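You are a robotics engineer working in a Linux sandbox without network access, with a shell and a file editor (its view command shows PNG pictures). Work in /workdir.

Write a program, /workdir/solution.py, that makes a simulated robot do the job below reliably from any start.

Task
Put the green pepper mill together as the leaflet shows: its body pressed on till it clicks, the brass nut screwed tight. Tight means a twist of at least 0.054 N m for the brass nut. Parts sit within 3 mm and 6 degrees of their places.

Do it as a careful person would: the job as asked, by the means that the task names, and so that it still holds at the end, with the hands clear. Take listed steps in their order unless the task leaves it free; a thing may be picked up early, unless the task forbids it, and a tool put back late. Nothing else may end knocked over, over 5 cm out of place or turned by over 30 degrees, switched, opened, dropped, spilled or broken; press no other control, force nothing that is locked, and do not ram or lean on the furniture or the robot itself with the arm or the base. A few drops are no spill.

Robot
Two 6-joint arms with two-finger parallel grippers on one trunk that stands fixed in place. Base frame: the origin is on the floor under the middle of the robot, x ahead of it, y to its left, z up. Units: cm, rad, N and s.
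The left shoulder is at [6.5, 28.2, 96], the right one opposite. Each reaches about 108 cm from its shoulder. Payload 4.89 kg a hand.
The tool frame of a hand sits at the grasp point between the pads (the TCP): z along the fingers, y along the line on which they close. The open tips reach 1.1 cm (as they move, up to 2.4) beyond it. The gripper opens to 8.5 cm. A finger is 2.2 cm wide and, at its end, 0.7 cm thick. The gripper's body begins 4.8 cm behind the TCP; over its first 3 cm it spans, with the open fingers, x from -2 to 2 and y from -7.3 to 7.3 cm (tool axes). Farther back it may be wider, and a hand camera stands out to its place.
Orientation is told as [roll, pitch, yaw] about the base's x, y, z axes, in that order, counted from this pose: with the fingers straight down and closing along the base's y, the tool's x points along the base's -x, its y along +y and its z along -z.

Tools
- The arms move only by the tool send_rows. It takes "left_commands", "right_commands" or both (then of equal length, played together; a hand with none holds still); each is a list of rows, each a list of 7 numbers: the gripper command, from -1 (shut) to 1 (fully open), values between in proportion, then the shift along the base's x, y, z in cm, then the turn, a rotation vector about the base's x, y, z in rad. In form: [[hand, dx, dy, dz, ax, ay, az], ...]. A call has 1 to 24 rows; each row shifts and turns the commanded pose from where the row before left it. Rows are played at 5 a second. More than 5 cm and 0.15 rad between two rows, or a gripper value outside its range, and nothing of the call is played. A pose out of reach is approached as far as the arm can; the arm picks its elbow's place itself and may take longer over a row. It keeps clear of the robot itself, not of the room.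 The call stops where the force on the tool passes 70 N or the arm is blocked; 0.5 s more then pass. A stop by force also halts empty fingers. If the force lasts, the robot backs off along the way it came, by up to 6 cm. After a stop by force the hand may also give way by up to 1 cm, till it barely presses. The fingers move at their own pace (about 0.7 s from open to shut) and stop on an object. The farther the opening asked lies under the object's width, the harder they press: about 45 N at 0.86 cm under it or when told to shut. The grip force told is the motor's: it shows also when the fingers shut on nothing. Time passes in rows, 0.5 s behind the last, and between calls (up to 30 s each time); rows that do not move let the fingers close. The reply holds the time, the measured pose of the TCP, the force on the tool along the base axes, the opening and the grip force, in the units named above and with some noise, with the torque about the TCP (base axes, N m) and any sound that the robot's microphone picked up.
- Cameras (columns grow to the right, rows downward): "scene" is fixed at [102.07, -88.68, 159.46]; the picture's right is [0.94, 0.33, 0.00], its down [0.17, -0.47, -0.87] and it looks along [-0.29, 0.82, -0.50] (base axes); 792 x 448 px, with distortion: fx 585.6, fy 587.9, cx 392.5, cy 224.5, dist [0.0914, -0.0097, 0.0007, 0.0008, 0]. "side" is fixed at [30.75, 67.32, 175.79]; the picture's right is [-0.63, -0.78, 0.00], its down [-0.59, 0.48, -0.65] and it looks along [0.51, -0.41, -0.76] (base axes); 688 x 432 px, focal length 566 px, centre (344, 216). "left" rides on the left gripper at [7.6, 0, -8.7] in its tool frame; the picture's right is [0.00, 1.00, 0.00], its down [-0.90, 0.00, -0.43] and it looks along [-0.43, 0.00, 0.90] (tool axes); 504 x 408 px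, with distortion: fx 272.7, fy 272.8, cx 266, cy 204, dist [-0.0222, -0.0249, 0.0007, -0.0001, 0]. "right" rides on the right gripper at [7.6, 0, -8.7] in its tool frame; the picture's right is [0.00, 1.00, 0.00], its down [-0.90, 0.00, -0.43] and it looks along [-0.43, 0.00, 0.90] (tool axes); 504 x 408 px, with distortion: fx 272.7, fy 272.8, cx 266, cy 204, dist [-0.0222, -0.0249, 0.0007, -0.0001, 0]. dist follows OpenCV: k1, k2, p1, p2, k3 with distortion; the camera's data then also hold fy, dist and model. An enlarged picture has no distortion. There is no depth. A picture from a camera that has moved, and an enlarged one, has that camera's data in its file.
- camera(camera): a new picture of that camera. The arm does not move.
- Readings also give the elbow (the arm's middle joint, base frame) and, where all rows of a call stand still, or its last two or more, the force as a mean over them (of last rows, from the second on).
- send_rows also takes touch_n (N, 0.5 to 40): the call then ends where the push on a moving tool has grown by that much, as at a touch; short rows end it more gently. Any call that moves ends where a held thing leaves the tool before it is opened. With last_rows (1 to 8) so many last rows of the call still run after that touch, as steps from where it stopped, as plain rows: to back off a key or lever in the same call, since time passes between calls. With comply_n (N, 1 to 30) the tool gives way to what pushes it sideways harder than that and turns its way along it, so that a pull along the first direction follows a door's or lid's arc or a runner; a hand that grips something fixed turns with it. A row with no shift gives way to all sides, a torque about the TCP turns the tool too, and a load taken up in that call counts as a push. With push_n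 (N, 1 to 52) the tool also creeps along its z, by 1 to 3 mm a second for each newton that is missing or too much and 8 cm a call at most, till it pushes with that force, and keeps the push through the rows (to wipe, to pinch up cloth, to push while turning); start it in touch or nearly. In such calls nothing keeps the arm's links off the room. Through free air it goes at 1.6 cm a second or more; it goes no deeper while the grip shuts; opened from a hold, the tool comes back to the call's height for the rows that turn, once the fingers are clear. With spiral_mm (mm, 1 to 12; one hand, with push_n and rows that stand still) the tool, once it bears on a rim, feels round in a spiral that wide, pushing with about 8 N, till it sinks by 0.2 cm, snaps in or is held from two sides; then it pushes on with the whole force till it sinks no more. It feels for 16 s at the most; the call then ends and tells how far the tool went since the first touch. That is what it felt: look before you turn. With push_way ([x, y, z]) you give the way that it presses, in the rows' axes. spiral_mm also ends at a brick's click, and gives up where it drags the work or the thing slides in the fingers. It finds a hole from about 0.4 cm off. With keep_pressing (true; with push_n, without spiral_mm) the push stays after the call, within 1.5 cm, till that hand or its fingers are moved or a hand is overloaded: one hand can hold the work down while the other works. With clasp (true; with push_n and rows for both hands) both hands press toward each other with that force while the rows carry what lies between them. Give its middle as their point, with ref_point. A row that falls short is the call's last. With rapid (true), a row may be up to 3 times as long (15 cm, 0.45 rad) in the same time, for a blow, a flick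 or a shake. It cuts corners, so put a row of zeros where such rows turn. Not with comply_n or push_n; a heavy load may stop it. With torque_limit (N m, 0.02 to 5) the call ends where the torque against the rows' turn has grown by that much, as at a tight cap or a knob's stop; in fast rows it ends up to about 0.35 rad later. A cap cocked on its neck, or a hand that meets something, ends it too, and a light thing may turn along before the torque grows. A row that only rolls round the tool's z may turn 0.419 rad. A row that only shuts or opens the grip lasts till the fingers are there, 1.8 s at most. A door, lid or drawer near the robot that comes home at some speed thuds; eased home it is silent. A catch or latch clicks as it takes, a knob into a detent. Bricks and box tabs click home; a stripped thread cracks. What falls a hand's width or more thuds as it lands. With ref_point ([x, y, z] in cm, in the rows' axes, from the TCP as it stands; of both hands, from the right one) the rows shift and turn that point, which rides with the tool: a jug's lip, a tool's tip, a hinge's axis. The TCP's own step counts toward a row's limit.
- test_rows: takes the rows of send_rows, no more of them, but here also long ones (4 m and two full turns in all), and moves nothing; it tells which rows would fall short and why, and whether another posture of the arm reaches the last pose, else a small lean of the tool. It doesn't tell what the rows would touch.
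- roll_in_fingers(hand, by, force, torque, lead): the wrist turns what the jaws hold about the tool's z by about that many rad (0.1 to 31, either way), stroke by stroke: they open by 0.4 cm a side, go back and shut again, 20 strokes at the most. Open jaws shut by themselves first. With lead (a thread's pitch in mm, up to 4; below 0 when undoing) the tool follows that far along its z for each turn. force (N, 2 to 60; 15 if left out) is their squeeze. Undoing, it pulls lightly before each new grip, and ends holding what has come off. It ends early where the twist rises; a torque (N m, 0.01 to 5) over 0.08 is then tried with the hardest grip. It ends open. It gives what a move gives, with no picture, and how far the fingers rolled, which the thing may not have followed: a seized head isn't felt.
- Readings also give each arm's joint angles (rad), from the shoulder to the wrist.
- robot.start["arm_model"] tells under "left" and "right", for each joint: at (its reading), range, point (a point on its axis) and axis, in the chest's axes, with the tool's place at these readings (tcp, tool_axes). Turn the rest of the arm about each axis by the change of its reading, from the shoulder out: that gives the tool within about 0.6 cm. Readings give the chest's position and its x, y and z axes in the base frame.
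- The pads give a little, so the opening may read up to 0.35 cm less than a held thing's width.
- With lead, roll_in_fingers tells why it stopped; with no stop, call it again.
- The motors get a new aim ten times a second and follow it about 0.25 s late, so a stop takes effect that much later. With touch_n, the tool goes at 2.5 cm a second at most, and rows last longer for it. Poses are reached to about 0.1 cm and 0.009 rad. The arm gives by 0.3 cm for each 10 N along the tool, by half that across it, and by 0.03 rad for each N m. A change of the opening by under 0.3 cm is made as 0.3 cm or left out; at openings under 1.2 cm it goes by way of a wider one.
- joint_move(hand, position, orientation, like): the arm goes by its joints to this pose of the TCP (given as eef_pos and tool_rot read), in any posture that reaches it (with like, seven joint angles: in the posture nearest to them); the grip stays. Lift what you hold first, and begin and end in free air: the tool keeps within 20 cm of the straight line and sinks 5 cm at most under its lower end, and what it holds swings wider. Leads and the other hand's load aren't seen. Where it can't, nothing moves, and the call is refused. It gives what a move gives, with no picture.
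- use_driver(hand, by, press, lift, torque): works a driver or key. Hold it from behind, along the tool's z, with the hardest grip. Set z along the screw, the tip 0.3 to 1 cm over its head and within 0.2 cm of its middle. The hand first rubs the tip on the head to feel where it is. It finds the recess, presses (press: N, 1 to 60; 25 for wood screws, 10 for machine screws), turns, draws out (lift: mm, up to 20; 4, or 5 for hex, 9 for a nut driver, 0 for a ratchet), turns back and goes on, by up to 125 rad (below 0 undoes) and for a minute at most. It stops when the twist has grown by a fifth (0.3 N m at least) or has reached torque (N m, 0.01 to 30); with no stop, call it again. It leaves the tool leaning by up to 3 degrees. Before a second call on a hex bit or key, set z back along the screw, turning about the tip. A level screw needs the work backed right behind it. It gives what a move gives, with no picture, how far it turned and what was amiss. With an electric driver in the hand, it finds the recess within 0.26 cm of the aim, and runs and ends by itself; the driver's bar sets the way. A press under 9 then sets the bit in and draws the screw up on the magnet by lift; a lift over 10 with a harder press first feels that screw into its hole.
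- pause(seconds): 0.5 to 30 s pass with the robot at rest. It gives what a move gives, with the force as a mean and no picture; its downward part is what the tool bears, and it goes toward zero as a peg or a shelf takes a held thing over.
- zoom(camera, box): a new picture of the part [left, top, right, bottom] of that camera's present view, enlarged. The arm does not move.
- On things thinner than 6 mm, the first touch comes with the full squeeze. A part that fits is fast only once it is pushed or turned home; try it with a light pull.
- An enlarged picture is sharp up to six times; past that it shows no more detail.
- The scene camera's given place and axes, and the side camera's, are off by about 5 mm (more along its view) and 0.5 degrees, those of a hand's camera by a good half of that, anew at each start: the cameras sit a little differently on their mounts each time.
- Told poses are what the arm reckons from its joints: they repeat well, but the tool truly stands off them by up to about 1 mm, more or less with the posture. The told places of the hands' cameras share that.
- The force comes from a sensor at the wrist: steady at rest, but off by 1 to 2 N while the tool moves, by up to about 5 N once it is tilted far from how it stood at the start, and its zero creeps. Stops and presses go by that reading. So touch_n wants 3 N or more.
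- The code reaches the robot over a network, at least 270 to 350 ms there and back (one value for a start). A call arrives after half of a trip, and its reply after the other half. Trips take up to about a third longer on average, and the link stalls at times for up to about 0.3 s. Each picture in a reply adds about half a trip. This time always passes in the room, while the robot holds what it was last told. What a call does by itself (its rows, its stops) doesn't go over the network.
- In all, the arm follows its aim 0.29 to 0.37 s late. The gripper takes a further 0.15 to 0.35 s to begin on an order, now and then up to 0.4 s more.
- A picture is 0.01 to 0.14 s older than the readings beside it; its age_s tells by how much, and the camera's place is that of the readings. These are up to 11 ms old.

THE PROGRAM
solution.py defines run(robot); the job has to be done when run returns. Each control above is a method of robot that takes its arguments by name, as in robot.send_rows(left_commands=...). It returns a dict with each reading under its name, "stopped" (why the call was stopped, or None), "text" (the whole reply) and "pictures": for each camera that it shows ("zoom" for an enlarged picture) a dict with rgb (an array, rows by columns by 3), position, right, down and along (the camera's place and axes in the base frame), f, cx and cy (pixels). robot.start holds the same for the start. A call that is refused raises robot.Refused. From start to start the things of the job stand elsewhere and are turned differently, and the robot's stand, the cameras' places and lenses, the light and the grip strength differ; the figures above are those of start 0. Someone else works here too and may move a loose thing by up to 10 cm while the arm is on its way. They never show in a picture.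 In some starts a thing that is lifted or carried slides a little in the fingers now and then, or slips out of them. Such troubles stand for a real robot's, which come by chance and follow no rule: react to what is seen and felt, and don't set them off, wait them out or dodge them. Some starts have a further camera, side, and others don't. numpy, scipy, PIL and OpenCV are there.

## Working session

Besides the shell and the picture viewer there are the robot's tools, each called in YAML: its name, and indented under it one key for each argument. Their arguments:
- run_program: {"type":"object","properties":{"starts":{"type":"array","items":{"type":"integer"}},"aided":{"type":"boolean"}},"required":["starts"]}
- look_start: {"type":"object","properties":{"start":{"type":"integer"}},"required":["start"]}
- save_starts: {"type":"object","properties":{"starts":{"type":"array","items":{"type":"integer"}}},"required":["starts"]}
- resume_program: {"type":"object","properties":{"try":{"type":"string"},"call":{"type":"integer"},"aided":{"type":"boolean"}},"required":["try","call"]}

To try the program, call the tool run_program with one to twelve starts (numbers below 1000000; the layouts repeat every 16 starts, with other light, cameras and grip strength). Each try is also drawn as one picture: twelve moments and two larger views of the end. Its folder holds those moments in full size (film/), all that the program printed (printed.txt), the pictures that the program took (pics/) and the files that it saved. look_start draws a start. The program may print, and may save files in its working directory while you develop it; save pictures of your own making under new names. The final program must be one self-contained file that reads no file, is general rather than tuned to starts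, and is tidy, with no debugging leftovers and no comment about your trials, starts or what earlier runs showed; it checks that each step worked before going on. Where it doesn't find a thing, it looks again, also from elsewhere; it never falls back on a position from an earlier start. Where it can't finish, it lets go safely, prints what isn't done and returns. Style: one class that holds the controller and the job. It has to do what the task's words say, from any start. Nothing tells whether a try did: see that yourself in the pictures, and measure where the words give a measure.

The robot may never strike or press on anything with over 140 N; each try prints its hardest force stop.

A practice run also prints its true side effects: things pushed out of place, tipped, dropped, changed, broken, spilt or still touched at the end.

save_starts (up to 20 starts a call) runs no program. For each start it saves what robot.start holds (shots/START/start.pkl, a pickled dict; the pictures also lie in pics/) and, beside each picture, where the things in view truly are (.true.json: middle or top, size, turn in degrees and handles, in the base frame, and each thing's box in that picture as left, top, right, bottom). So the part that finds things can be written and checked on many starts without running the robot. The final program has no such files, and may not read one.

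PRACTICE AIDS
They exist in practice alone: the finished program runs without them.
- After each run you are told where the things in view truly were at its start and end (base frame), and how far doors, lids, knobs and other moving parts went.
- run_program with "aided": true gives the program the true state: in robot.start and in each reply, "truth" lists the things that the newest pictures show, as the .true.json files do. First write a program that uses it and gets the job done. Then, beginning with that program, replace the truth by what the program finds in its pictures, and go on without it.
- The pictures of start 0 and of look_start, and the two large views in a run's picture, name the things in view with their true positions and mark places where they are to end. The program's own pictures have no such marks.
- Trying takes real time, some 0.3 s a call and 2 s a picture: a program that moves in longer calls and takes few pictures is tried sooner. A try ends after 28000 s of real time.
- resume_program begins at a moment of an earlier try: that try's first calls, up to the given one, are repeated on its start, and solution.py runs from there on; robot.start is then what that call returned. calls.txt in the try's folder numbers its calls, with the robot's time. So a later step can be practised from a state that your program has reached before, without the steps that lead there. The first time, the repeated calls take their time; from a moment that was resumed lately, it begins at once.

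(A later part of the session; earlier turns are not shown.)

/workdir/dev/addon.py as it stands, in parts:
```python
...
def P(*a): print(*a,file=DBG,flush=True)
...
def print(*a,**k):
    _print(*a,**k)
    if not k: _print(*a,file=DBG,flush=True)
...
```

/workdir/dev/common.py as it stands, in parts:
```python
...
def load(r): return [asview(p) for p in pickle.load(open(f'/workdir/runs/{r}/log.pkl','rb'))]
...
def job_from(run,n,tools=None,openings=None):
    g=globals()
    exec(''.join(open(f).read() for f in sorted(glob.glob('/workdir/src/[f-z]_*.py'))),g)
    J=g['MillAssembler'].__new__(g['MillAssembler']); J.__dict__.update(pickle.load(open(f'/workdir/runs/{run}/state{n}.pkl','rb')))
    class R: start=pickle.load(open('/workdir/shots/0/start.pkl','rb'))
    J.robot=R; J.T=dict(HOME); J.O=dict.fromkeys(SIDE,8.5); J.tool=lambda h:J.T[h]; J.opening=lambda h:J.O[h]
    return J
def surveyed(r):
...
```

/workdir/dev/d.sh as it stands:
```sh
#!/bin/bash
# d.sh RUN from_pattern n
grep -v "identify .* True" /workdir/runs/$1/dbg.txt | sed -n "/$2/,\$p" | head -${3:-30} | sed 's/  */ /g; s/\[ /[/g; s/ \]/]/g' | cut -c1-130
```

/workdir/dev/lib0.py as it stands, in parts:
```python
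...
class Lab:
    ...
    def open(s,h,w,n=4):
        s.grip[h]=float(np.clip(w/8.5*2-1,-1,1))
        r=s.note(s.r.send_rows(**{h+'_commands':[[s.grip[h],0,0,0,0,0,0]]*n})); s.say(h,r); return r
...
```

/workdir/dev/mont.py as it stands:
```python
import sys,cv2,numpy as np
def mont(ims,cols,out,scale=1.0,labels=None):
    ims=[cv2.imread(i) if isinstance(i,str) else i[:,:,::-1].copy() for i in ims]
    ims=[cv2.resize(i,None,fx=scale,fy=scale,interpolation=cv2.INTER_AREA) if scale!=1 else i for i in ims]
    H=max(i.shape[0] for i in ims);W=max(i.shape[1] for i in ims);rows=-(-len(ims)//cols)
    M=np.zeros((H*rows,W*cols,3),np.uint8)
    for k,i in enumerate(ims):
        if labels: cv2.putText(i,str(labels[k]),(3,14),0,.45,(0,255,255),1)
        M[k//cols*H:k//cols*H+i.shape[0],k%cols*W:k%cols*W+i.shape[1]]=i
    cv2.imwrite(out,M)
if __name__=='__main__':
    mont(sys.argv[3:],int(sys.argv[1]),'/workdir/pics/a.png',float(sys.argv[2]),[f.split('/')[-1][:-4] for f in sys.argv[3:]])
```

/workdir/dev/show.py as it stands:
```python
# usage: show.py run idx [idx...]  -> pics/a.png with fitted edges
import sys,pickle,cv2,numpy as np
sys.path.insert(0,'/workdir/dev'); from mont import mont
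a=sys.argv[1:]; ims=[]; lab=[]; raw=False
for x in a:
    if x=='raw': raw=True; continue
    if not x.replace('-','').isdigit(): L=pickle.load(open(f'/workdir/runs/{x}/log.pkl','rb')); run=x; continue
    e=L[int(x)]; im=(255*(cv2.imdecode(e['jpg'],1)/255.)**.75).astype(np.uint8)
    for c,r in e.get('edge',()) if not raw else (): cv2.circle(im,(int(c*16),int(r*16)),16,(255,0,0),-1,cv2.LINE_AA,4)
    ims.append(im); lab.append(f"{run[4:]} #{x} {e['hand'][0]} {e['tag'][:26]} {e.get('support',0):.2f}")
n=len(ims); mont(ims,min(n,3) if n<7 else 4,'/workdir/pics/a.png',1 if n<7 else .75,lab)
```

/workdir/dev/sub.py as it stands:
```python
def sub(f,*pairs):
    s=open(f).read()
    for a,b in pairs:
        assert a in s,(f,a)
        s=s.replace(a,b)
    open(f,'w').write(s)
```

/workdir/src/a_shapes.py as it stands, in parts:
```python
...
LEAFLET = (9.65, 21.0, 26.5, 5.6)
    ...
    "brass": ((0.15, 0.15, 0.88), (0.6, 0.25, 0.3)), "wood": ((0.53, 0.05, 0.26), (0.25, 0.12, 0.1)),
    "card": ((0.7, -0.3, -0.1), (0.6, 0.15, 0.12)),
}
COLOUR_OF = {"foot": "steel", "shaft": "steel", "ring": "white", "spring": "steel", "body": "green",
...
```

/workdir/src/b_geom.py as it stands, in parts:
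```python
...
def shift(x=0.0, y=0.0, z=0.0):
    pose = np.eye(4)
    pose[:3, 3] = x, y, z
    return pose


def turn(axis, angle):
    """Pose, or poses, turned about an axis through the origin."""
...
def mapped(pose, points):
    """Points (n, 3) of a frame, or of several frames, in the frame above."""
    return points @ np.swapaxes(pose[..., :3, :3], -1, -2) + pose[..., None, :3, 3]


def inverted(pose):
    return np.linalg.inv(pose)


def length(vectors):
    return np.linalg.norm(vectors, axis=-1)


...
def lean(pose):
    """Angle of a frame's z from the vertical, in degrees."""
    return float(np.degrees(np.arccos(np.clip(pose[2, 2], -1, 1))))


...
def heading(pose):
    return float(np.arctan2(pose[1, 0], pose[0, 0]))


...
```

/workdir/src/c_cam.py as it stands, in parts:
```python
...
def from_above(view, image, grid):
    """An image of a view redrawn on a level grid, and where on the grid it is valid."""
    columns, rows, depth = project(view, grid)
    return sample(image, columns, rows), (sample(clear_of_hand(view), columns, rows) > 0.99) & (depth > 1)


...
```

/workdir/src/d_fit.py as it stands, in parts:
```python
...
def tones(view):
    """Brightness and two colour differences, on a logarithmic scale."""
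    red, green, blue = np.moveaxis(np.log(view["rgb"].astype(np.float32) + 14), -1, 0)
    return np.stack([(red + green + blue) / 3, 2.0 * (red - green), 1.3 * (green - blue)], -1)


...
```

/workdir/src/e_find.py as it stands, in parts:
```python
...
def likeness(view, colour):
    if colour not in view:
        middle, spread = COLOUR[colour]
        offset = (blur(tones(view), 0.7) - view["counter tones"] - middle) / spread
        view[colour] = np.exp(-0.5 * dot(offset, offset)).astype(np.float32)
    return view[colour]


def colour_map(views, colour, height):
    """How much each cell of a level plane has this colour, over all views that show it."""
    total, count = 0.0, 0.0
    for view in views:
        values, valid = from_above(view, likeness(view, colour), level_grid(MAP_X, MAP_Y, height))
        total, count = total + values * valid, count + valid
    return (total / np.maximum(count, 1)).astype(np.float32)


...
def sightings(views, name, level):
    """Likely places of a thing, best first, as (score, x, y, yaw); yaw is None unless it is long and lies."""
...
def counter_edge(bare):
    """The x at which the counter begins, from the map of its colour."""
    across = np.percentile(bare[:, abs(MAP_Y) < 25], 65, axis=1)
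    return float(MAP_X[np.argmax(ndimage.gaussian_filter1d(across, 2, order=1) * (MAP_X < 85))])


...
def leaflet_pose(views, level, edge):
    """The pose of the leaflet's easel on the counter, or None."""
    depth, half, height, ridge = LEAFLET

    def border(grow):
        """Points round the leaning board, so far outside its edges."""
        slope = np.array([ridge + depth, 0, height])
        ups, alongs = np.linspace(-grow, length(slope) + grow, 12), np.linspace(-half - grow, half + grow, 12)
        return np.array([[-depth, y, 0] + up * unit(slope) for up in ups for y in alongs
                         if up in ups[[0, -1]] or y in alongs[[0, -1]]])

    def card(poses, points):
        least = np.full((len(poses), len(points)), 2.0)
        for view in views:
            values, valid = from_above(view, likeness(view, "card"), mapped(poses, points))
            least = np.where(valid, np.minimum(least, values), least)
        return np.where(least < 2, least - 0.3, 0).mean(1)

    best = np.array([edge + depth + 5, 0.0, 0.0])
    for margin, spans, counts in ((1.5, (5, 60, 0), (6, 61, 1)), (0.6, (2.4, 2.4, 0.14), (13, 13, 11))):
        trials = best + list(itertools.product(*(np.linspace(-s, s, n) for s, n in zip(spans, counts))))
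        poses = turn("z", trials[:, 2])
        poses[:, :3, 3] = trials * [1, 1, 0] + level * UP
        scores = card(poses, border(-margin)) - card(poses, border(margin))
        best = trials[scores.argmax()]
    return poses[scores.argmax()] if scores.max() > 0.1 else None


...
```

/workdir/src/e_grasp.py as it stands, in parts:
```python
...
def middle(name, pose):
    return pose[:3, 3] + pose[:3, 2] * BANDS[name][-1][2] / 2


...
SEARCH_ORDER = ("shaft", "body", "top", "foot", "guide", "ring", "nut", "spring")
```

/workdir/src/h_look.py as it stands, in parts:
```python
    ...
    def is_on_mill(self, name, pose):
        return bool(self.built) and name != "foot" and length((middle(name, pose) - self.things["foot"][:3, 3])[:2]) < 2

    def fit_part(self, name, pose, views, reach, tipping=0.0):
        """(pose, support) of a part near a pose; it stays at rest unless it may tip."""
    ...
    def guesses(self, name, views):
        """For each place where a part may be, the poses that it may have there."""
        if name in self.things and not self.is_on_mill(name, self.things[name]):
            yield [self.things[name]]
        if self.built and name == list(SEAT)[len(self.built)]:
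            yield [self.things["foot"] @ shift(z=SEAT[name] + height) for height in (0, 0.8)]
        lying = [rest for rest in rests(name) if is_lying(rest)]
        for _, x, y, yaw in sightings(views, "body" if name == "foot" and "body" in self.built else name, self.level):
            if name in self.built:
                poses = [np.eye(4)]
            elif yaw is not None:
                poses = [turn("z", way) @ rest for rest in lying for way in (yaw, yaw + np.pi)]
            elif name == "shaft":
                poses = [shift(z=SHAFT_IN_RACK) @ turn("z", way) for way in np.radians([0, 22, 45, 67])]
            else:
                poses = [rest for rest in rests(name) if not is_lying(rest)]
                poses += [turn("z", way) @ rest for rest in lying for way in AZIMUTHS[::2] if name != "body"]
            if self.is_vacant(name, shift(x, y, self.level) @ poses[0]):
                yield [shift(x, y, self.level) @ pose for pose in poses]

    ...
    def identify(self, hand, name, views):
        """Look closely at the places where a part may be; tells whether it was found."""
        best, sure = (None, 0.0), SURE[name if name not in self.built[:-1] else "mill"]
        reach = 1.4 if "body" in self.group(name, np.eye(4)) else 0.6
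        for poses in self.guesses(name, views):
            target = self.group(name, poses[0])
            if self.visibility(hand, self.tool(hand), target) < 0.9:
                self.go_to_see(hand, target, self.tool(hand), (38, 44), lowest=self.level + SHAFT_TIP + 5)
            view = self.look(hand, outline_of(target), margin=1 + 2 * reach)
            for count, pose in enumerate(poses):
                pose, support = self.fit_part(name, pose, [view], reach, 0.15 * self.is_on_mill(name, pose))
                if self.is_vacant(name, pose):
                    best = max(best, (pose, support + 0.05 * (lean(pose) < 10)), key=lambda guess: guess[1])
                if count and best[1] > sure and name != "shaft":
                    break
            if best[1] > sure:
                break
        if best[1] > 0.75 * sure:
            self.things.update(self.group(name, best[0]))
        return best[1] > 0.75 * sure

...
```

View /workdir/runs/027_start8/film.png

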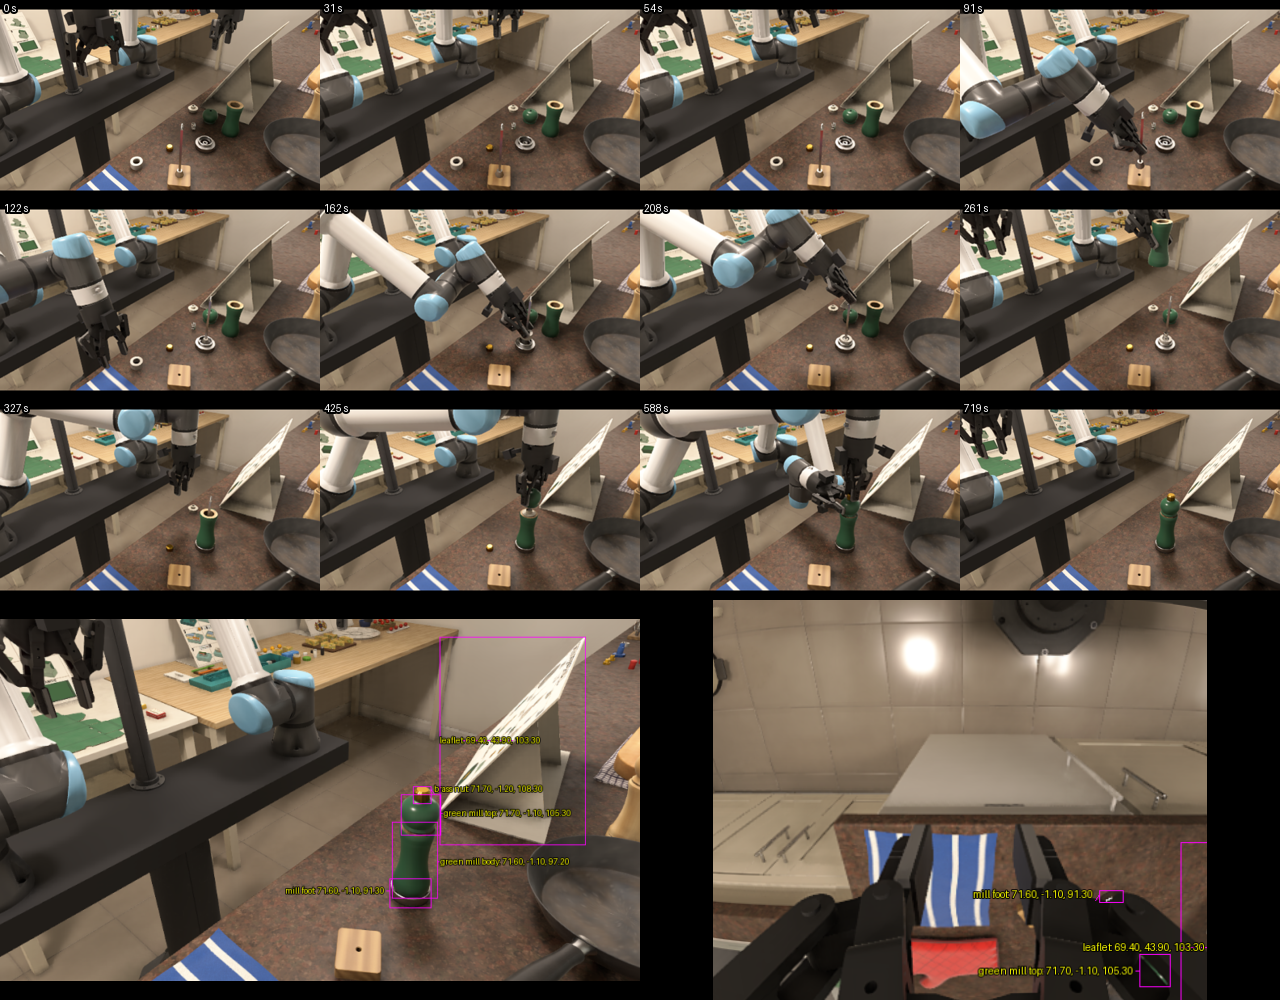

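```bash
cd /workdir && tail -8 runs/027_start4/dbg.txt | cut -c1-200; for s in 8 1; do grep -B7 -A3 "left the tool" runs/027_start$s/dbg.txt | sed 's/  */ /g' | cut -c1-130; dev/d.sh 027_start$s "== add body" 12; done; ls runs/027_start8/; cat > /tmp/t.py <<'E'
exec(open('/workdir/dev/common.py').read())
for r in ('027_start8','027_start1'):
    f=sorted(glob.glob(f'/workdir/runs/{r}/state*.pkl'),key=lambda s:int(s.split('state')[1][:-4]))
    S=pickle.load(open(f[0],'rb'))
    for k,T,s in S['furniture']:
        if k=='wedge': P=inverted(T); print(P[:3,3],np.degrees(heading(P)))
E
python /tmp/t.py
```

```text
  File "solution.py", line 1355, in <genexpr>
    for count, stage in enumerate(stage for stage in stages if stage[0] < self.height_over(hand, goal) - 0.2):
                                                                          ~~~~~~~~~~~~~~~~^^^^^^^^^^^^
  File "solution.py", line 1366, in height_over
    return (self.tool(hand) @ self.held[hand][1])[2, 3] - goal[2, 3]
                              ~~~~~~~~~^^^^^^
KeyError: 'left'

 hold #59 [0.76 0.77 0.78] [0. 0.01 0. ] 0.0 err[ 0.01 0.02 -0. ] lean 0/0
 [153|285] lowered, short 0.05 [-0.4, 0.0, 3.0] [71.63 -1.13 91.65]
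 [156|288] seated body True #60 [0.76] err[ 0.03 -0.03 -0.05] lean 0/0
[156|288] == press_body
 track foot #61 [0.6 0.6] err[ 0.11 -0.02 0.09] lean 0/0
 track foot #62 [0.53 0.52] err[ 0.11 -0. 0.04] lean 0/0
 heard : snap
 stopped send_rows stopped in row 2 (left hand): the held thing left the tool; the commanded pose is now the measured one
[168|314] == add guide
[168|314] pick guide right tilt 0 world 0 [57.62 12.86 94.23]
 track guide #63 [0.81 0.81] err[0.13 0.01 0.07] lean 0/0
[122|224] == add body
[122|224] pick body left tilt 50 world 50 [73.97 10.8 96.75]
 track body #51 [0.8 0.8] err[-0.04 0.01 0.02] lean 0/0
 track body #52 [0.72 0.67] err[-0.01 0.01 0.02] lean 0/0
 track body #53 [0.7 0.68] err[-0.01 0. 0.02] lean 0/0
 opening 4.19 33.9
 hold #55 [0.83 0.84 0.85] [-0.01 0. -0.] 0.1 err[0.04 -0.03 0.] lean 0/0
 track foot #56 [0.51 0.51] err[-0.02 -0.03 0.01] lean 0/0
 track foot #57 [0.49 0.52] err[0.03 -0.03 -0.] lean 0/0
 hold #58 [0.77 0.78 0.8] [0. -0.01 -0.] 0.1 err[0.06 -0. -0.] lean 0/0
 hold #59 [0.76 0.77 0.78] [0. 0.01 0.] 0.0 err[0.01 0.02 -0.] lean 0/0
 [153|285] lowered, short 0.05 [-0.4, 0.0, 3.0] [71.63 -1.13 91.65]
 hold #59 [0.73 0.74 0.79] [ 0.01 0. -0. ] 0.0 err[ 0.1 -0.09 -0.09] lean 0/1
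 [159|300] lowered, short 0.01 [-0.6, -2.7, 2.4] [71.22 -0.12 91.65]
 [162|303] seated body True #60 [0.71] err[ 0.02 -0.12 -0.05] lean 0/0
[162|303] == press_body
 track foot #61 [0.62 0.62] err[ 0.01 -0.11 -0.04] lean 0/0
 track foot #62 [0.57 0.57] err[-0. -0.1 -0. ] lean 0/0
 heard : snap
 stopped send_rows stopped in row 3 (left hand): the held thing left the tool; the commanded pose is now the measured one
[173|330] == add guide
[173|330] pick guide left tilt 0 world 0 [61.74 -9.85 94.2 ]
 track guide #63 [0.83 0.83] err[ 0.03 -0.08 -0.01] lean 0/0
[129|237] == add body
[129|237] pick body left tilt 60 world 31 [57.14 16.61 93.21]
 track body #51 [0.87 0.87] err[-0.02 -0.1 -0.1] lean 91/91
 track body #52 [0.79 0.84] err[0.01 -0.1 -0.07] lean 91/91
 track body #53 [0.77 0.78] err[0.01 -0.09 -0.08] lean 91/91
 opening 4.08 31.3
 hold #55 [0.9 0.9 0.9] [-0. 0. -0.] 0.1 err[0. -0.03 -0.14] lean 91/91
 track foot #56 [0.56 0.57] err[-0.14 -0.11 0.05] lean 0/0
 track foot #57 [0.54 0.52] err[-0.08 -0.12 -0.] lean 0/0
 hold #58 [0.32 0.48 0.78] SLID [0.11 0.02 0.13] 4.8 err[0.08 -0.12 -0.13] lean 4/4
 hold #59 [0.73 0.74 0.79] [0.01 0. -0.] 0.0 err[0.1 -0.09 -0.09] lean 0/1
 [159|300] lowered, short 0.01 [-0.6, -2.7, 2.4] [71.22 -0.12 91.65]
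calls.txt
dbg.txt
film
film.png
log.pkl
pics
printed.txt
solution.py
state122.pkl
state156.pkl
state168.pkl
state208.pkl
state246.pkl
state274.pkl
state306.pkl
state310.pkl
state34.pkl
state63.pkl
state93.pkl
```

```bash
cd /workdir && cat > /tmp/t.py <<'E'
exec(open('/workdir/dev/common.py').read())
ims=[];lab=[]
for r in sorted(glob.glob('/workdir/runs/02[67]_start*')):
    f=sorted(glob.glob(f'{r}/state*.pkl'),key=lambda s:int(s.split('state')[1][:-4]))
    S=pickle.load(open(f[0],'rb')); w=[(inverted(T)[:3,3],round(np.degrees(heading(inverted(T))))) for k,T,s in S['furniture'] if k=='wedge']
    print(r[-10:],S['edge'],w)
for r in ('027_start8','027_start1'):
    L,V=surveyed(r)
    for k in (7,8,9):
        v=V[k]; ims+= [v['rgb']]; lab+=[f'{r} {k}']
    for k in (7,8,9):
        v=V[k]; ims+= [np.repeat((likeness(v,'card')*255).astype(np.uint8)[...,None],3,2)]; lab+=['card']
mont(ims,6,'/workdir/pics/a.png',.55,lab)
E
python /tmp/t.py
```

```text
026_start0 67.25 [(array([82.1 , 46.4 , 90.06]), 2)]
026_start1 52.75 [(array([70.8 , 45.6 , 90.13]), -3)]
026_start2 62.5 [(array([75.35, 50.  , 90.01]), 2)]
026_start3 62.75 [(array([76.4 , 40.  , 90.21]), -2)]
026_start4 67.5 [(array([83.15, 43.6 , 90.13]), 0)]
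026_start5 53.0 [(array([66.25, 32.4 , 90.02]), 2)]
027_start1 53.0 []
027_start4 67.5 [(array([83.15, 43.6 , 90.  ]), 0)]
027_start5 53.0 [(array([66.25, 32.4 , 89.92]), 2)]
027_start6 57.5 [(array([76.75, 42.8 , 90.03]), -3)]
027_start7 57.75 []
027_start8 53.0 []
```

View /workdir/pics/a.png

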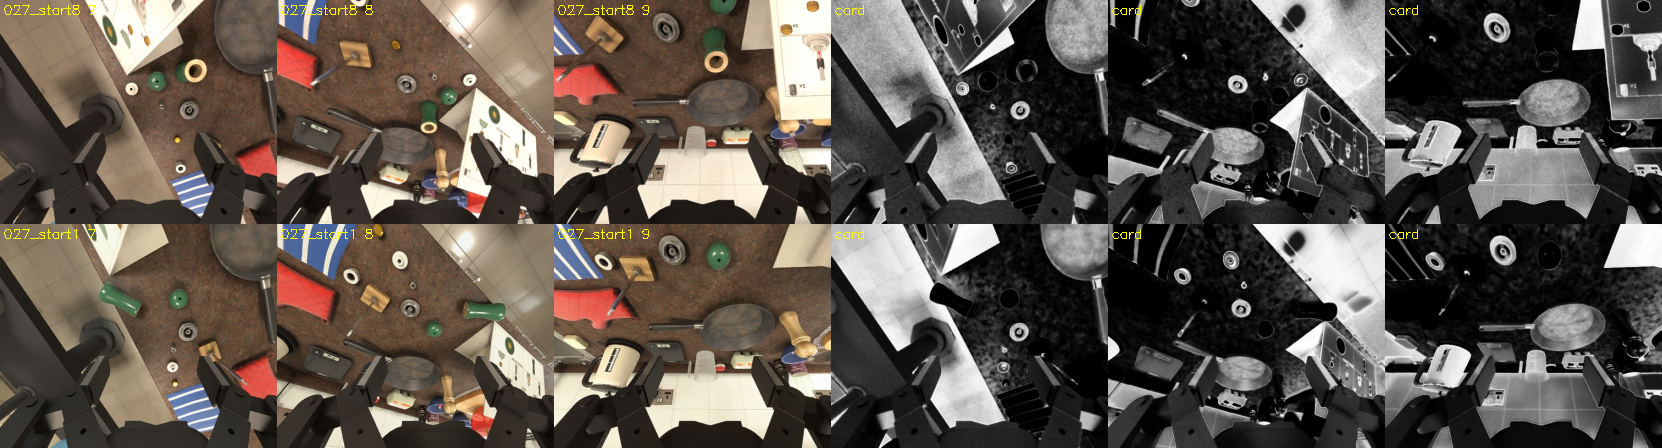

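```bash
cd /workdir && ls shots | tr '\n' ' '; ls shots/1 shots/1/pics | head -20; cat > dev/t_leaf.py <<'E'
exec(open('/workdir/dev/common.py').read())
import json,os
def truth_of(s,name):
    for f in glob.glob(f'/workdir/shots/{s%16}/**/*.true.json',recursive=True):
        t=json.load(open(f)); t=t['things'] if isinstance(t,dict) else t
        for x in t:
            if x['name']==name: return x
def surveys(pat='02[4-9]_start*'):
    seen=[]
    for r in sorted(glob.glob('/workdir/runs/'+pat)):
        r=os.path.basename(r); c=f'/tmp/sv_{r}.pkl'
        if not os.path.exists(c):
            try:
                L,V=surveyed(r); assert len(V)==10 and all(v['tag']=='overview' for v in V)
            except Exception as e: continue
            pickle.dump(([{k:x for k,x in v.items() if k not in('jpg','truth')} for v in V],L[11]['truth']),open(c,'wb'))
        yield (r,int(r.split('start')[1]))+pickle.load(open(c,'rb'))
if __name__=='__main__':
  for r,s,V,T in surveys():
    t=truth_of(s,'leaflet')
    pose=shift(t['centre'][0],t['centre'][1],90)@turn('z',np.radians(t['yaw']+90 if 'yaw' in t else t['turn']+90))
    d,h,H,rg=LEAFLET
    pts=mapped(pose,np.array([[-d,y,0]+u*np.array([rg+d,0,H]) for u in np.linspace(.05,.95,12) for y in np.linspace(-h+1.5,h-1.5,12)]))
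    out=[]
    for v in V:
        val,ok=from_above(v,tones(v)-v['counter tones'],pts[None])
        if ok.sum()>20: out.append(np.median(val[ok],0))
    out=np.array(out); print(r,t['centre'],len(out),out.min(0),out.max(0),V[0]['counter tones'])
E
python - <<'E'
import json,glob
f=glob.glob('/workdir/shots/1/**/*.true.json',recursive=True)[0]; t=json.load(open(f)); t=t['things'] if isinstance(t,dict) else t
print([x for x in t if x['name']=='leaflet'])
E
```

```text
0 1 10 11 12 13 14 15 2 3 4 5 6 7 8 9 shots/1:
pics
start.pkl

shots/1/pics:
000_left.json
000_left.png
000_left.true.json
000_right.json
000_right.png
000_right.true.json
000_scene.json
000_scene.png
000_scene.true.json
000_side.json
000_side.png
000_side.true.json
[{'name': 'leaflet', 'centre': [65.2, 46.9, 103.3], 'size': [42.0, 19.3, 26.5], 'yaw': -88.0, 'tilt': 0, 'foot_top_z': [90.0, 116.5], 'box': [286, 15, 366, 202]}]
```

```bash
cd /workdir && time python dev/t_leaf.py
```

```text
026_start0 [82.2, 46.9, 103.3] 4 [ 1.   -0.32 -0.13] [ 1.09 -0.3  -0.13] [4.36 0.38 0.21]
026_start1 [65.2, 46.9, 103.3] 3 [ 1.02 -0.49 -0.21] [ 1.07 -0.44 -0.2 ] [4.49 0.49 0.32]
026_start2 [75.3, 50.7, 103.3] 1 [ 1.09 -0.31 -0.14] [ 1.09 -0.31 -0.14] [4.45 0.41 0.28]Traceback (most recent call last):
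  File "/workdir/dev/t_leaf.py", line 21, in <module>
    pose=shift(t['centre'][0],t['centre'][1],90)@turn('z',np.radians(t['yaw']+90 if 'yaw' in t else t['turn']+90))
               ~^^^^^^^^^^
TypeError: 'NoneType' object is not subscriptable

real	0m2.941s
user	0m2.805s
sys	0m0.231s
```

```bash
cd /workdir && python - <<'E'
import pickle,glob,json
out={}
def scan(o,s):
    if isinstance(o,dict):
        if o.get('name')=='leaflet': out.setdefault(s,o); return
        if 'leaflet' in o and isinstance(o['leaflet'],dict): out.setdefault(s,o['leaflet']); return
        for v in o.values(): scan(v,s)
    elif isinstance(o,(list,tuple)):
        for v in o[:60]: scan(v,s)
for s in range(16):
    for f in glob.glob(f'shots/{s}/pics/*.true.json'): scan(json.load(open(f)),s)
    if s not in out:
        for f in glob.glob(f'runs/01[45]_start{s}/log.pkl')+glob.glob(f'runs/01[45]_start{s}/pics/*.true.json'):
            scan(pickle.load(open(f,'rb')) if f.endswith('pkl') else json.load(open(f)),s)
print({s:(t['centre'][:2],t['yaw']) for s,t in sorted(out.items())})
pickle.dump(out,open('dev/leaf.pkl','wb'))
E
sed -i "s/t=truth_of(s,'leaflet')/t=pickle.load(open('\/workdir\/dev\/leaf.pkl','rb'))[s%16]/" dev/t_leaf.py; python dev/t_leaf.py
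```

```text
{0: ([82.2, 46.9], -89.0), 1: ([65.2, 46.9], -88.0), 2: ([75.3, 50.7], -87.0), 3: ([76.5, 40.6], -92.0), 4: ([83.0, 44.0], -90.0), 5: ([66.2, 32.8], -89.0), 6: ([73.0, 44.0], -90.0), 7: ([71.0, 44.6], -86.0), 8: ([66.6, 38.8], -87.0), 9: ([68.0, 49.0], -90.0), 10: ([71.4, 42.8], -88.0), 11: ([81.4, 43.7], -90.0), 13: ([76.9, 44.3], -90.0), 14: ([81.0, 44.6], -94.0), 15: ([71.1, 33.1], -90.0)}
026_start0 [82.2, 46.9, 103.3] 4 [ 1.   -0.32 -0.13] [ 1.09 -0.3  -0.13] [4.36 0.38 0.21]
026_start1 [65.2, 46.9, 103.3] 3 [ 1.02 -0.49 -0.21] [ 1.07 -0.44 -0.2 ] [4.49 0.49 0.32]
026_start2 [75.3, 50.7, 103.3] 1 [ 1.09 -0.31 -0.14] [ 1.09 -0.31 -0.14] [4.45 0.41 0.28]
026_start3 [76.5, 40.6, 103.3] 5 [ 0.94 -0.45 -0.2 ] [ 1.14 -0.37 -0.16] [4.52 0.46 0.28]
026_start4 [83.0, 44.0, 103.3] 4 [ 0.91 -0.32 -0.15] [ 1.01 -0.31 -0.14] [4.53 0.26 0.18]
026_start5 [66.2, 32.8, 103.3] 8 [ 1.04 -0.34 -0.18] [ 1.25 -0.26 -0.12] [4.43 0.34 0.21]
027_start1 [65.2, 46.9, 103.3] 3 [ 1.02 -0.49 -0.22] [ 1.08 -0.44 -0.2 ] [4.49 0.5  0.32]
027_start4 [83.0, 44.0, 103.3] 4 [ 0.91 -0.32 -0.15] [ 1.02 -0.31 -0.14] [4.53 0.26 0.18]
027_start5 [66.2, 32.8, 103.3] 8 [ 1.02 -0.33 -0.18] [ 1.25 -0.26 -0.12] [4.42 0.34 0.21]
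027_start6 [73.0, 44.0, 103.3] 3 [ 1.12 -0.38 -0.17] [ 1.19 -0.31 -0.13] [4.51 0.38 0.25]
027_start7 [71.0, 44.6, 103.3] 3 [ 1.01 -0.41 -0.27] [ 1.08 -0.32 -0.15] [4.57 0.41 0.33]
027_start8 [66.6, 38.8, 103.3] 5 [ 0.95 -0.48 -0.28] [ 1.18 -0.29 -0.13] [4.39 0.43 0.29]
```

```bash
cd /workdir && python - <<'E'
import sys; sys.path.insert(0,'dev')
from sub import sub
sub('src/e_find.py',
('''        for view in views:
            values, valid = from_above(view, likeness(view, "card"), mapped(poses, points))
''','''        for view, image in zip(views, bright):
            values, valid = from_above(view, image, mapped(poses, points))
'''),
('''    depth, half, height, ridge = LEAFLET

''','''    depth, half, height, ridge = LEAFLET
    bright = [np.clip(3 * (tones(view)[..., 0] - view["counter tones"][0] - 0.55), 0, 1).astype(np.float32) for view in views]

'''),
("    return poses[scores.argmax()] if scores.max() > 0.1 else None","    leaflet_pose.score=scores.max()\n    return poses[scores.argmax()] if scores.max() > 0.1 else None"))
sub('src/a_shapes.py',('''    "card": ((0.7, -0.3, -0.1), (0.6, 0.15, 0.12)),\n''',''))
E
cat > /tmp/t.py <<'E'
exec(open('/workdir/dev/t_leaf.py').read().split("if __name__")[0])
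LT=pickle.load(open('/workdir/dev/leaf.pkl','rb'))
for r,s,V,T in surveys():
    bare=colour_map(V,'counter',90); e=counter_edge(bare); p=leaflet_pose(V,90,e); t=LT[s%16]
    row=[]
    for name in SEARCH_ORDER:
        if name not in T: continue
        S=sightings(V,name,90); c=np.array(T[name]['centre'][:2])
        k=[i for i,x in enumerate(S) if length(np.array(x[1:3])-c)<2]
        row.append(f"{name[:3]} {k[0]}:{S[k[0]][0]:.2f}" if k else f'{name} MISSED')
    print(r[2:],e,None if p is None else (p[:2,3]-t['centre'][:2],round(np.degrees(heading(p))-90-t['yaw'])),f'{leaflet_pose.score:.2f}',*row)
E
python /tmp/t.py; python dev/show.py 027_start4 13 14 15 16 28 29
```

```text
6_start0 67.25 (array([-0.1,  0.3]), 1) 0.37 sha 0:0.47 bod 0:0.64 top 0:0.78 foo 0:0.66 gui 0:0.76 rin 1:0.72 nut 0:0.70 spr 0:0.70
6_start1 52.75 (array([ 0. , -0.1]), 0) 0.47 sha 0:0.53 bod 0:0.64 top 0:0.78 foo 0:0.62 gui 0:0.60 rin 1:0.56 nut 0:0.63 spr 0:0.61
6_start2 62.5 (array([0.05, 0.5 ]), 0) 0.44 sha 0:0.48 bod 0:0.66 top 0:0.75 foo 0:0.67 gui 0:0.77 rin 1:0.70 nut 0:0.65 spr 0:0.69
6_start3 62.75 (array([0.3, 0.2]), 0) 0.45 sha 0:0.51 bod 0:0.65 top 0:0.74 foo 0:0.67 gui 0:0.72 rin 1:0.64 nut 0:0.66 spr 0:0.66
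6_start4 67.5 (array([0.15, 0.  ]), 0) 0.39 sha 0:0.54 bod 2:0.37 top 0:0.76 foo 0:0.65 gui 0:0.78 rin 1:0.74 nut 0:0.70 spr 0:0.75
6_start5 53.0 (array([0.05, 0.  ]), 1) 0.52 sha 0:0.50 bod 0:0.37 top 0:0.72 foo 0:0.63 gui 0:0.77 rin 1:0.71 nut 0:0.61 spr 3:0.50
7_start1 53.0 (array([-0.15, -0.1 ]), 0) 0.47 sha 0:0.54 bod 0:0.64 top 0:0.77 foo 0:0.62 gui 0:0.60 rin 1:0.58 nut 0:0.65 spr 1:0.56
7_start4 67.5 (array([0.15, 0.  ]), 0) 0.40 sha 0:0.54 bod 2:0.36 top 0:0.76 foo 0:0.65 gui 0:0.77 rin 1:0.75 nut 0:0.69 spr 0:0.69
7_start5 53.0 (array([0.45, 0.8 ]), 1) 0.53 sha 0:0.49 bod 0:0.38 top 0:0.71 foo 0:0.62 gui 0:0.76 rin 1:0.73 nut 0:0.60 spr 0:0.56
7_start6 57.5 (array([0.15, 0.4 ]), 0) 0.44 sha 0:0.47 bod 0:0.62 top 0:0.72 foo 0:0.58 gui 0:0.66 rin 0:0.69 nut 0:0.58 spr 0:0.59
7_start7 57.75 (array([0. , 0.6]), 1) 0.48 sha 0:0.52 bod 0:0.52 top 0:0.75 foo 0:0.63 gui 0:0.63 rin 1:0.63 nut 0:0.65 spr 0:0.75
7_start8 53.0 (array([0.05, 0.4 ]), 0) 0.53 sha 0:0.54 bod 0:0.44 top 0:0.75 foo 0:0.66 gui 0:0.75 rin 1:0.61 nut 0:0.72 spr 0:0.67
```

View /workdir/pics/a.png

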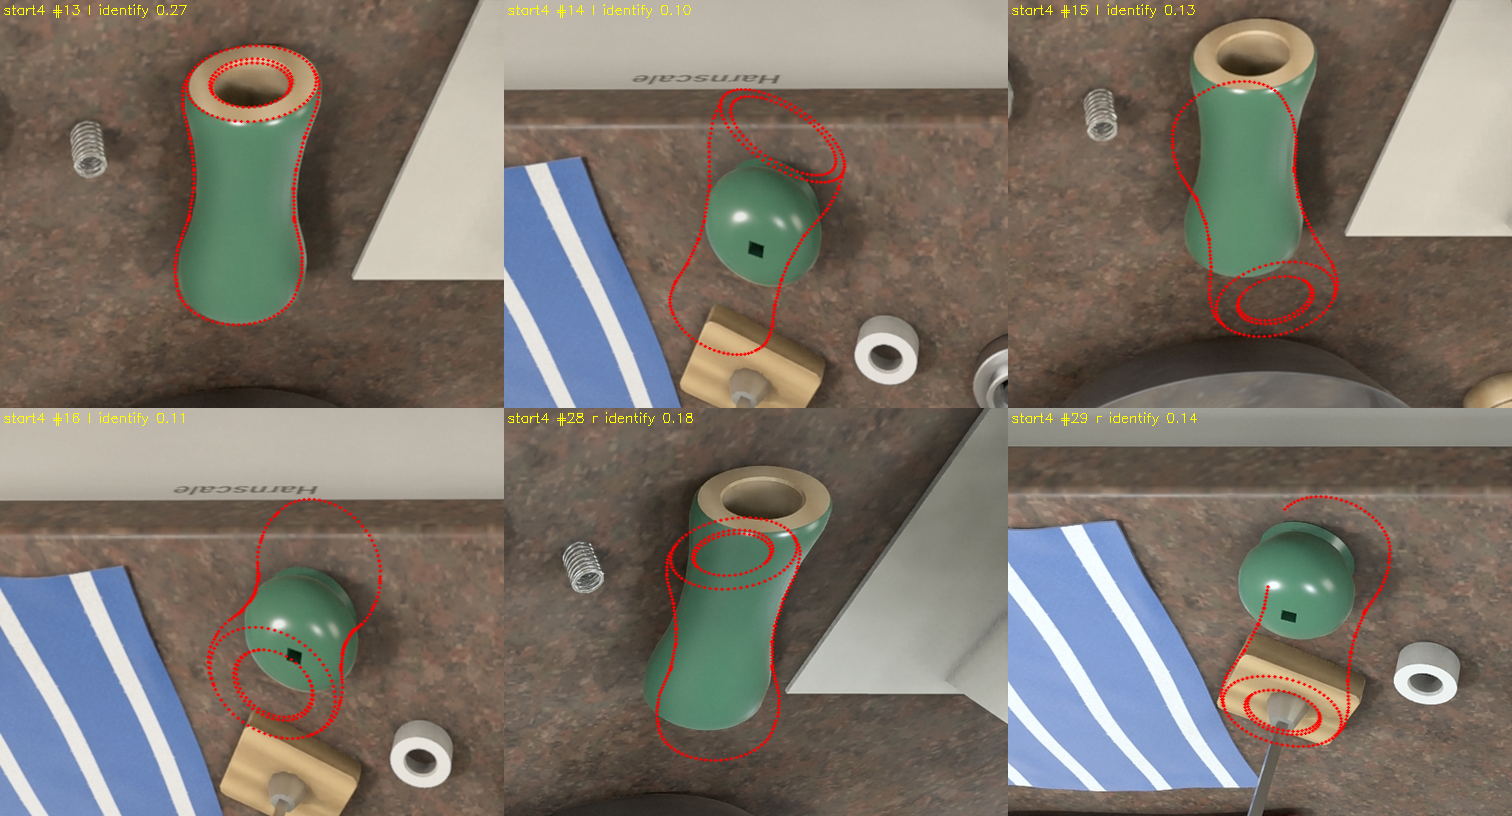

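```bash
cd /workdir && python - <<'E'
import sys; sys.path.insert(0,'dev')
from sub import sub
sub('src/e_find.py',("    leaflet_pose.score=scores.max()\n",""),("scores.max() > 0.1 else None","scores.max() > 0.2 else None"))
E
cat > /tmp/t.py <<'E'
exec(open('/workdir/dev/common.py').read())
r='027_start4'; L,V=surveyed(r)
J=job_from(r,sorted(int(f.split('state')[1][:-4]) for f in glob.glob(f'/workdir/runs/{r}/state*'))[0]); true=J.things.pop('body'); print(middle('body',true),true[:3,2]); J.things={}
for views,k in ((V,13),(L[23:28],28)):
    print([np.array(s[:3]+((s[3] if s[3] is not None else np.nan),)) for s in sightings(views,'body',90)])
    for poses in J.guesses('body',views):
        if length(poses[0][:2,3]-true[:2,3])>15: continue
        for p in poses:
            a,s=J.fit_part('body',p,[L[k]],1.4); b,s2=J.fit_part('body',a,[L[k]],1.0); c,s3=J.fit_part('body',b,[L[k]],.5)
            print(round(lean(p)),middle('body',p)-middle('body',true),p[:3,2],np.array([s,s2,s3]),middle('body',c)-middle('body',true))
E
python /tmp/t.py
```

```text
[84.78 15.02 92.73] [-0.98 -0.19 -0.03]
[array([ 0.78, 86.75, 15.5 ,  0.21]), array([  0.41,  72.  , -12.  ,   2.51]), array([ 0.36, 85.25, 14.75,   nan]), array([  0.26,  70.  , -11.5 ,    nan])]
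91 [1.97 0.48 0.01] [ 0.98  0.21 -0.03] [0.11 0.12 0.12] [3.55 0.06 0.03]
91 [1.97 0.48 0.01] [-0.98 -0.21 -0.03] [0.27 0.8  0.8 ] [-0.27  0.11  0.03]
0 [ 0.47 -0.27  2.87] [0. 0. 1.] [0.12 0.12 0.12] [0.84 1.42 2.88]
180 [ 0.47 -0.27  2.87] [ 0.  0. -1.] [0.12 0.13 0.13] [0.9  0.04 2.81]
[array([ 0.76, 87.  , 15.5 ,  0.21]), array([  0.4 ,  72.  , -12.  ,   2.51]), array([  0.37,  70.75, -12.  ,    nan]), array([ 0.26, 85.5 , 14.25,   nan])]
91 [2.22 0.48 0.01] [ 0.98  0.21 -0.03] [0.17 0.21 0.24] [ 0.03  0.01 -0.04]
91 [2.22 0.48 0.01] [-0.98 -0.21 -0.03] [0.18 0.19 0.19] [ 2.4   0.82 -0.04]
0 [ 0.72 -0.77  2.87] [0. 0. 1.] [0.1 0.1 0.1] [ 1.58 -2.2   2.85]
180 [ 0.72 -0.77  2.87] [ 0.  0. -1.] [0.11 0.1  0.1 ] [ 1.5  -2.    2.89]
```

```bash
cd /workdir && python - <<'E'
import sys; sys.path.insert(0,'dev')
from sub import sub
sub('src/h_look.py',
('''                poses = [turn("z", way) @ rest for rest in lying for way in (yaw, yaw + np.pi)]
''','''                poses = [turn("z", way) @ shift(ahead) @ rest for ahead in (0, -1.8, 1.8) for rest in lying
                         for way in (yaw, yaw + np.pi)]
'''),
('''                pose, support = self.fit_part(name, pose, [view], reach, 0.15 * self.is_on_mill(name, pose))
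''','''                for share in (1, 0.5):
                    pose, support = self.fit_part(name, pose, [view], share * reach, 0.15 * self.is_on_mill(name, pose))
'''))
E
sed -i 's/; c,s3=J.fit_part(.body.,b,\[L\[k\]\],.5)/; c,s3=b,s2/' /tmp/t.py; python /tmp/t.py | grep "^91"; grep -n "held thing left" -B3 -A3 runs/027_start4/dbg.txt | cut -c1-150 | tail -22; tail -8 runs/027_start4/calls.txt; python dev/show.py 027_start4 125 126 127 128 129 2>&1 | tail -1
```

```text
91 [1.97 0.48 0.01] [ 0.98  0.21 -0.03] [0.11 0.12 0.12] [3.54 0.05 0.03]
91 [1.97 0.48 0.01] [-0.98 -0.21 -0.03] [0.27 0.8  0.8 ] [-0.26  0.12  0.02]
91 [0.21 0.1  0.01] [ 0.98  0.21 -0.03] [0.23 0.24 0.24] [-0.33  0.11 -0.07]
91 [3.73 0.85 0.01] [-0.98 -0.21 -0.03] [0.1  0.11 0.11] [ 3.81  0.2  -0.02]
91 [3.73 0.85 0.01] [ 0.98  0.21 -0.03] [0.12 0.12 0.12] [ 3.59  0.07 -0.02]
91 [0.21 0.1  0.01] [-0.98 -0.21 -0.03] [0.8 0.8 0.8] [-0.27  0.11  0.04]
91 [2.22 0.48 0.01] [ 0.98  0.21 -0.03] [0.17 0.21 0.21] [0.07 0.02 0.01]
91 [2.22 0.48 0.01] [-0.98 -0.21 -0.03] [0.18 0.19 0.19] [ 2.43  0.84 -0.03]
91 [0.46 0.1  0.01] [ 0.98  0.21 -0.03] [0.22 0.24 0.24] [ 0.04  0.03 -0.08]
91 [3.98 0.85 0.01] [-0.98 -0.21 -0.03] [0.08 0.08 0.08] [4.43 0.13 0.03]
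91 [3.98 0.85 0.01] [ 0.98  0.21 -0.03] [0.1  0.13 0.13] [3.52 1.94 0.04]
91 [0.46 0.1  0.01] [-0.98 -0.21 -0.03] [0.82 0.82 0.82] [ 0.05 -0.02  0.06]
26-    opening 4.44 32.9
27-    hold #63 [0.88 0.88 0.88]  [-0.  0. -0.] 0.0 err[ 0.08 -0.15 -0.04] lean 0/0
28-      heard : thud
29:      stopped send_rows stopped in row 7 (right hand): the held thing left the tool; the commanded pose is now the measured one
30-Trouble: the foot slipped out of the fingers.
31-[128|223] identify shaft True #69+1 [0.65] err[-0.01 -0.06  0.1 ] lean 0/0
32-[129|223] identify body True #70+1 [0.81] err[ 0.18 -0.13  0.03] lean 91/91
--
104-    track body #124 [0.78 0.82] err[-0.03 -0.    0.  ] lean 91/91
105-    opening 4.17 32.6
106-    hold #126 [0.95 0.95 0.95]  [ 0. -0.  0.] 0.0 err[-0.01 -0.05 -0.02] lean 92/91
107:      stopped send_rows stopped in row 6 (left hand): the held thing left the tool; the commanded pose is now the measured one
108-[299|508] identify foot True #128+1 [0.41] err[-0.03  0.   -0.01] lean 0/0
109-    track foot #129 [0.5 0.5] err[-0.06  0.   -0.  ] lean 0/0
110-    track foot #130 [0.49 0.47] err[-0.1   0.01  0.03] lean 0/0
297 505.2 s zoom
298 508.1 s send_rows
299 508.4 s zoom
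300 512.8 s send_rows
301 513.2 s zoom
302 516.0 s send_rows
303 516.5 s zoom
304 519.1 s send_rows
```

```bash
cd /workdir && dev/d.sh 027_start4 "== add shaft" 19; grep "track foot #9[45]" runs/027_start4/dbg.txt; python dev/show.py 027_start4 94 95 98 102 110 111; python - <<'E'
import pickle
L=pickle.load(open('/workdir/runs/027_start4/log.pkl','rb'))
for k in (95,97,98,100,102,107,110,111):
    print(k,*[(n,L[k]['truth'][n]['centre'],L[k]['truth'][n]['tilt']) for n in ('foot','shaft','ring')])
E
```

```text
[137|230] == add shaft
[137|230] pick shaft right tilt 40 world 40 [81.51 -16.47 98.72]
 track shaft #77 [0.64 0.64] err[-0.1 -0.19 0.12] lean 0/0
 track shaft #78 [0.6 0.56] err[0. -0.14 0.] lean 0/0
 track shaft #79 [0.57 0.52] err[0.03 -0.13 -0.03] lean 0/0
 opening 0.6 29.2
 FINDHOLD #82 [0.28 0.31 0.33 0.32 0.45 0.19 0.27 0.33 0.36 0.25 0.33 0.33 0.21 0.58 0.59 0.24 0.58 0.6 0.58] [2.11 0. 2.5] 0.3 er
 hold #83 [0.28 0.31 0.33 0.32 0.45 0.19 0.27 0.33 0.36 0.25 0.33 0.33 0.21 0.58 0.59 0.24 0.58 0.6 0.58] SLID [2.11 0. 2.49] 0.2 
 track foot #84 [0.74 0.74] err[0.14 -0.18 0.04] lean 0/0
 track foot #85 [0.7 0.8] err[0.14 -0.16 -0.01] lean 0/0
 hold #86 [0.78 0.78 0.78] [-0. 0. 0.] 0.0 err[0.02 -0.15 0.01] lean 0/0
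 hold #87 [0.76 0.76 0.76] [-0. -0. 0.] 0.0 err[0.06 -0.16 -0.06] lean 0/0
 [167|282] lowered, short -0.04 [-0.1, -0.5, 0.5] [74.74 -5.06 90.55]
 [170|285] seated shaft True #88 [0.72] err[0.14 -0.06 -0.05] lean 0/0
[170|285] == add ring
[170|285] pick ring right tilt 42 world 42 [80.76 -8.01 93.5]
 track ring #89 [0.88 0.88] err[0.21 -0.1 -0.03] lean 0/0
 track ring #90 [0.84 0.88] err[0.17 -0.03 -0.13] lean 0/0
 track ring #91 [0.8 0.88] err[0.17 -0.05 -0.12] lean 0/0
    track foot #94 [0.52 0.51] err[ 0.16 -0.14 -0.06] lean 0/0
    track foot #95 [0.48 0.46] err[ 0.17 -0.17 -0.04] lean 0/0
95 ('foot', [74.6, -4.9, 91.3], 0) ('shaft', [74.6, -5.0, 99.6], 0) ('ring', [70.3, -12.0, 108.2], 3)
97 ('foot', [74.6, -4.9, 91.3], 0) ('shaft', [74.6, -5.0, 99.6], 0) ('ring', [74.5, -4.9, 94.1], 0)
98 ('foot', [74.6, -4.9, 91.3], 0) ('shaft', [74.6, -5.0, 99.6], 0) ('ring', [74.7, -5.0, 93.8], 1)
100 ('foot', [74.6, -4.9, 91.3], 0) ('shaft', [74.6, -5.0, 99.6], 0) ('ring', [74.7, -5.1, 93.9], 0)
102 ('foot', [74.6, -4.9, 91.3], 0) ('shaft', [74.6, -5.0, 99.6], 0) ('ring', [74.7, -4.9, 93.8], 0)
107 ('foot', [74.6, -4.9, 91.3], 0) ('shaft', [74.6, -5.0, 99.6], 0) ('ring', [70.4, -12.0, 108.1], 3)
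110 ('foot', [74.6, -4.9, 91.3], 0) ('shaft', [74.6, -5.0, 99.6], 0) ('ring', [74.6, -5.0, 93.8], 0)
111 ('foot', [74.6, -4.9, 91.3], 0) ('shaft', [74.6, -5.0, 99.6], 0) ('ring', [74.6, -5.0, 92.5], 0)
```

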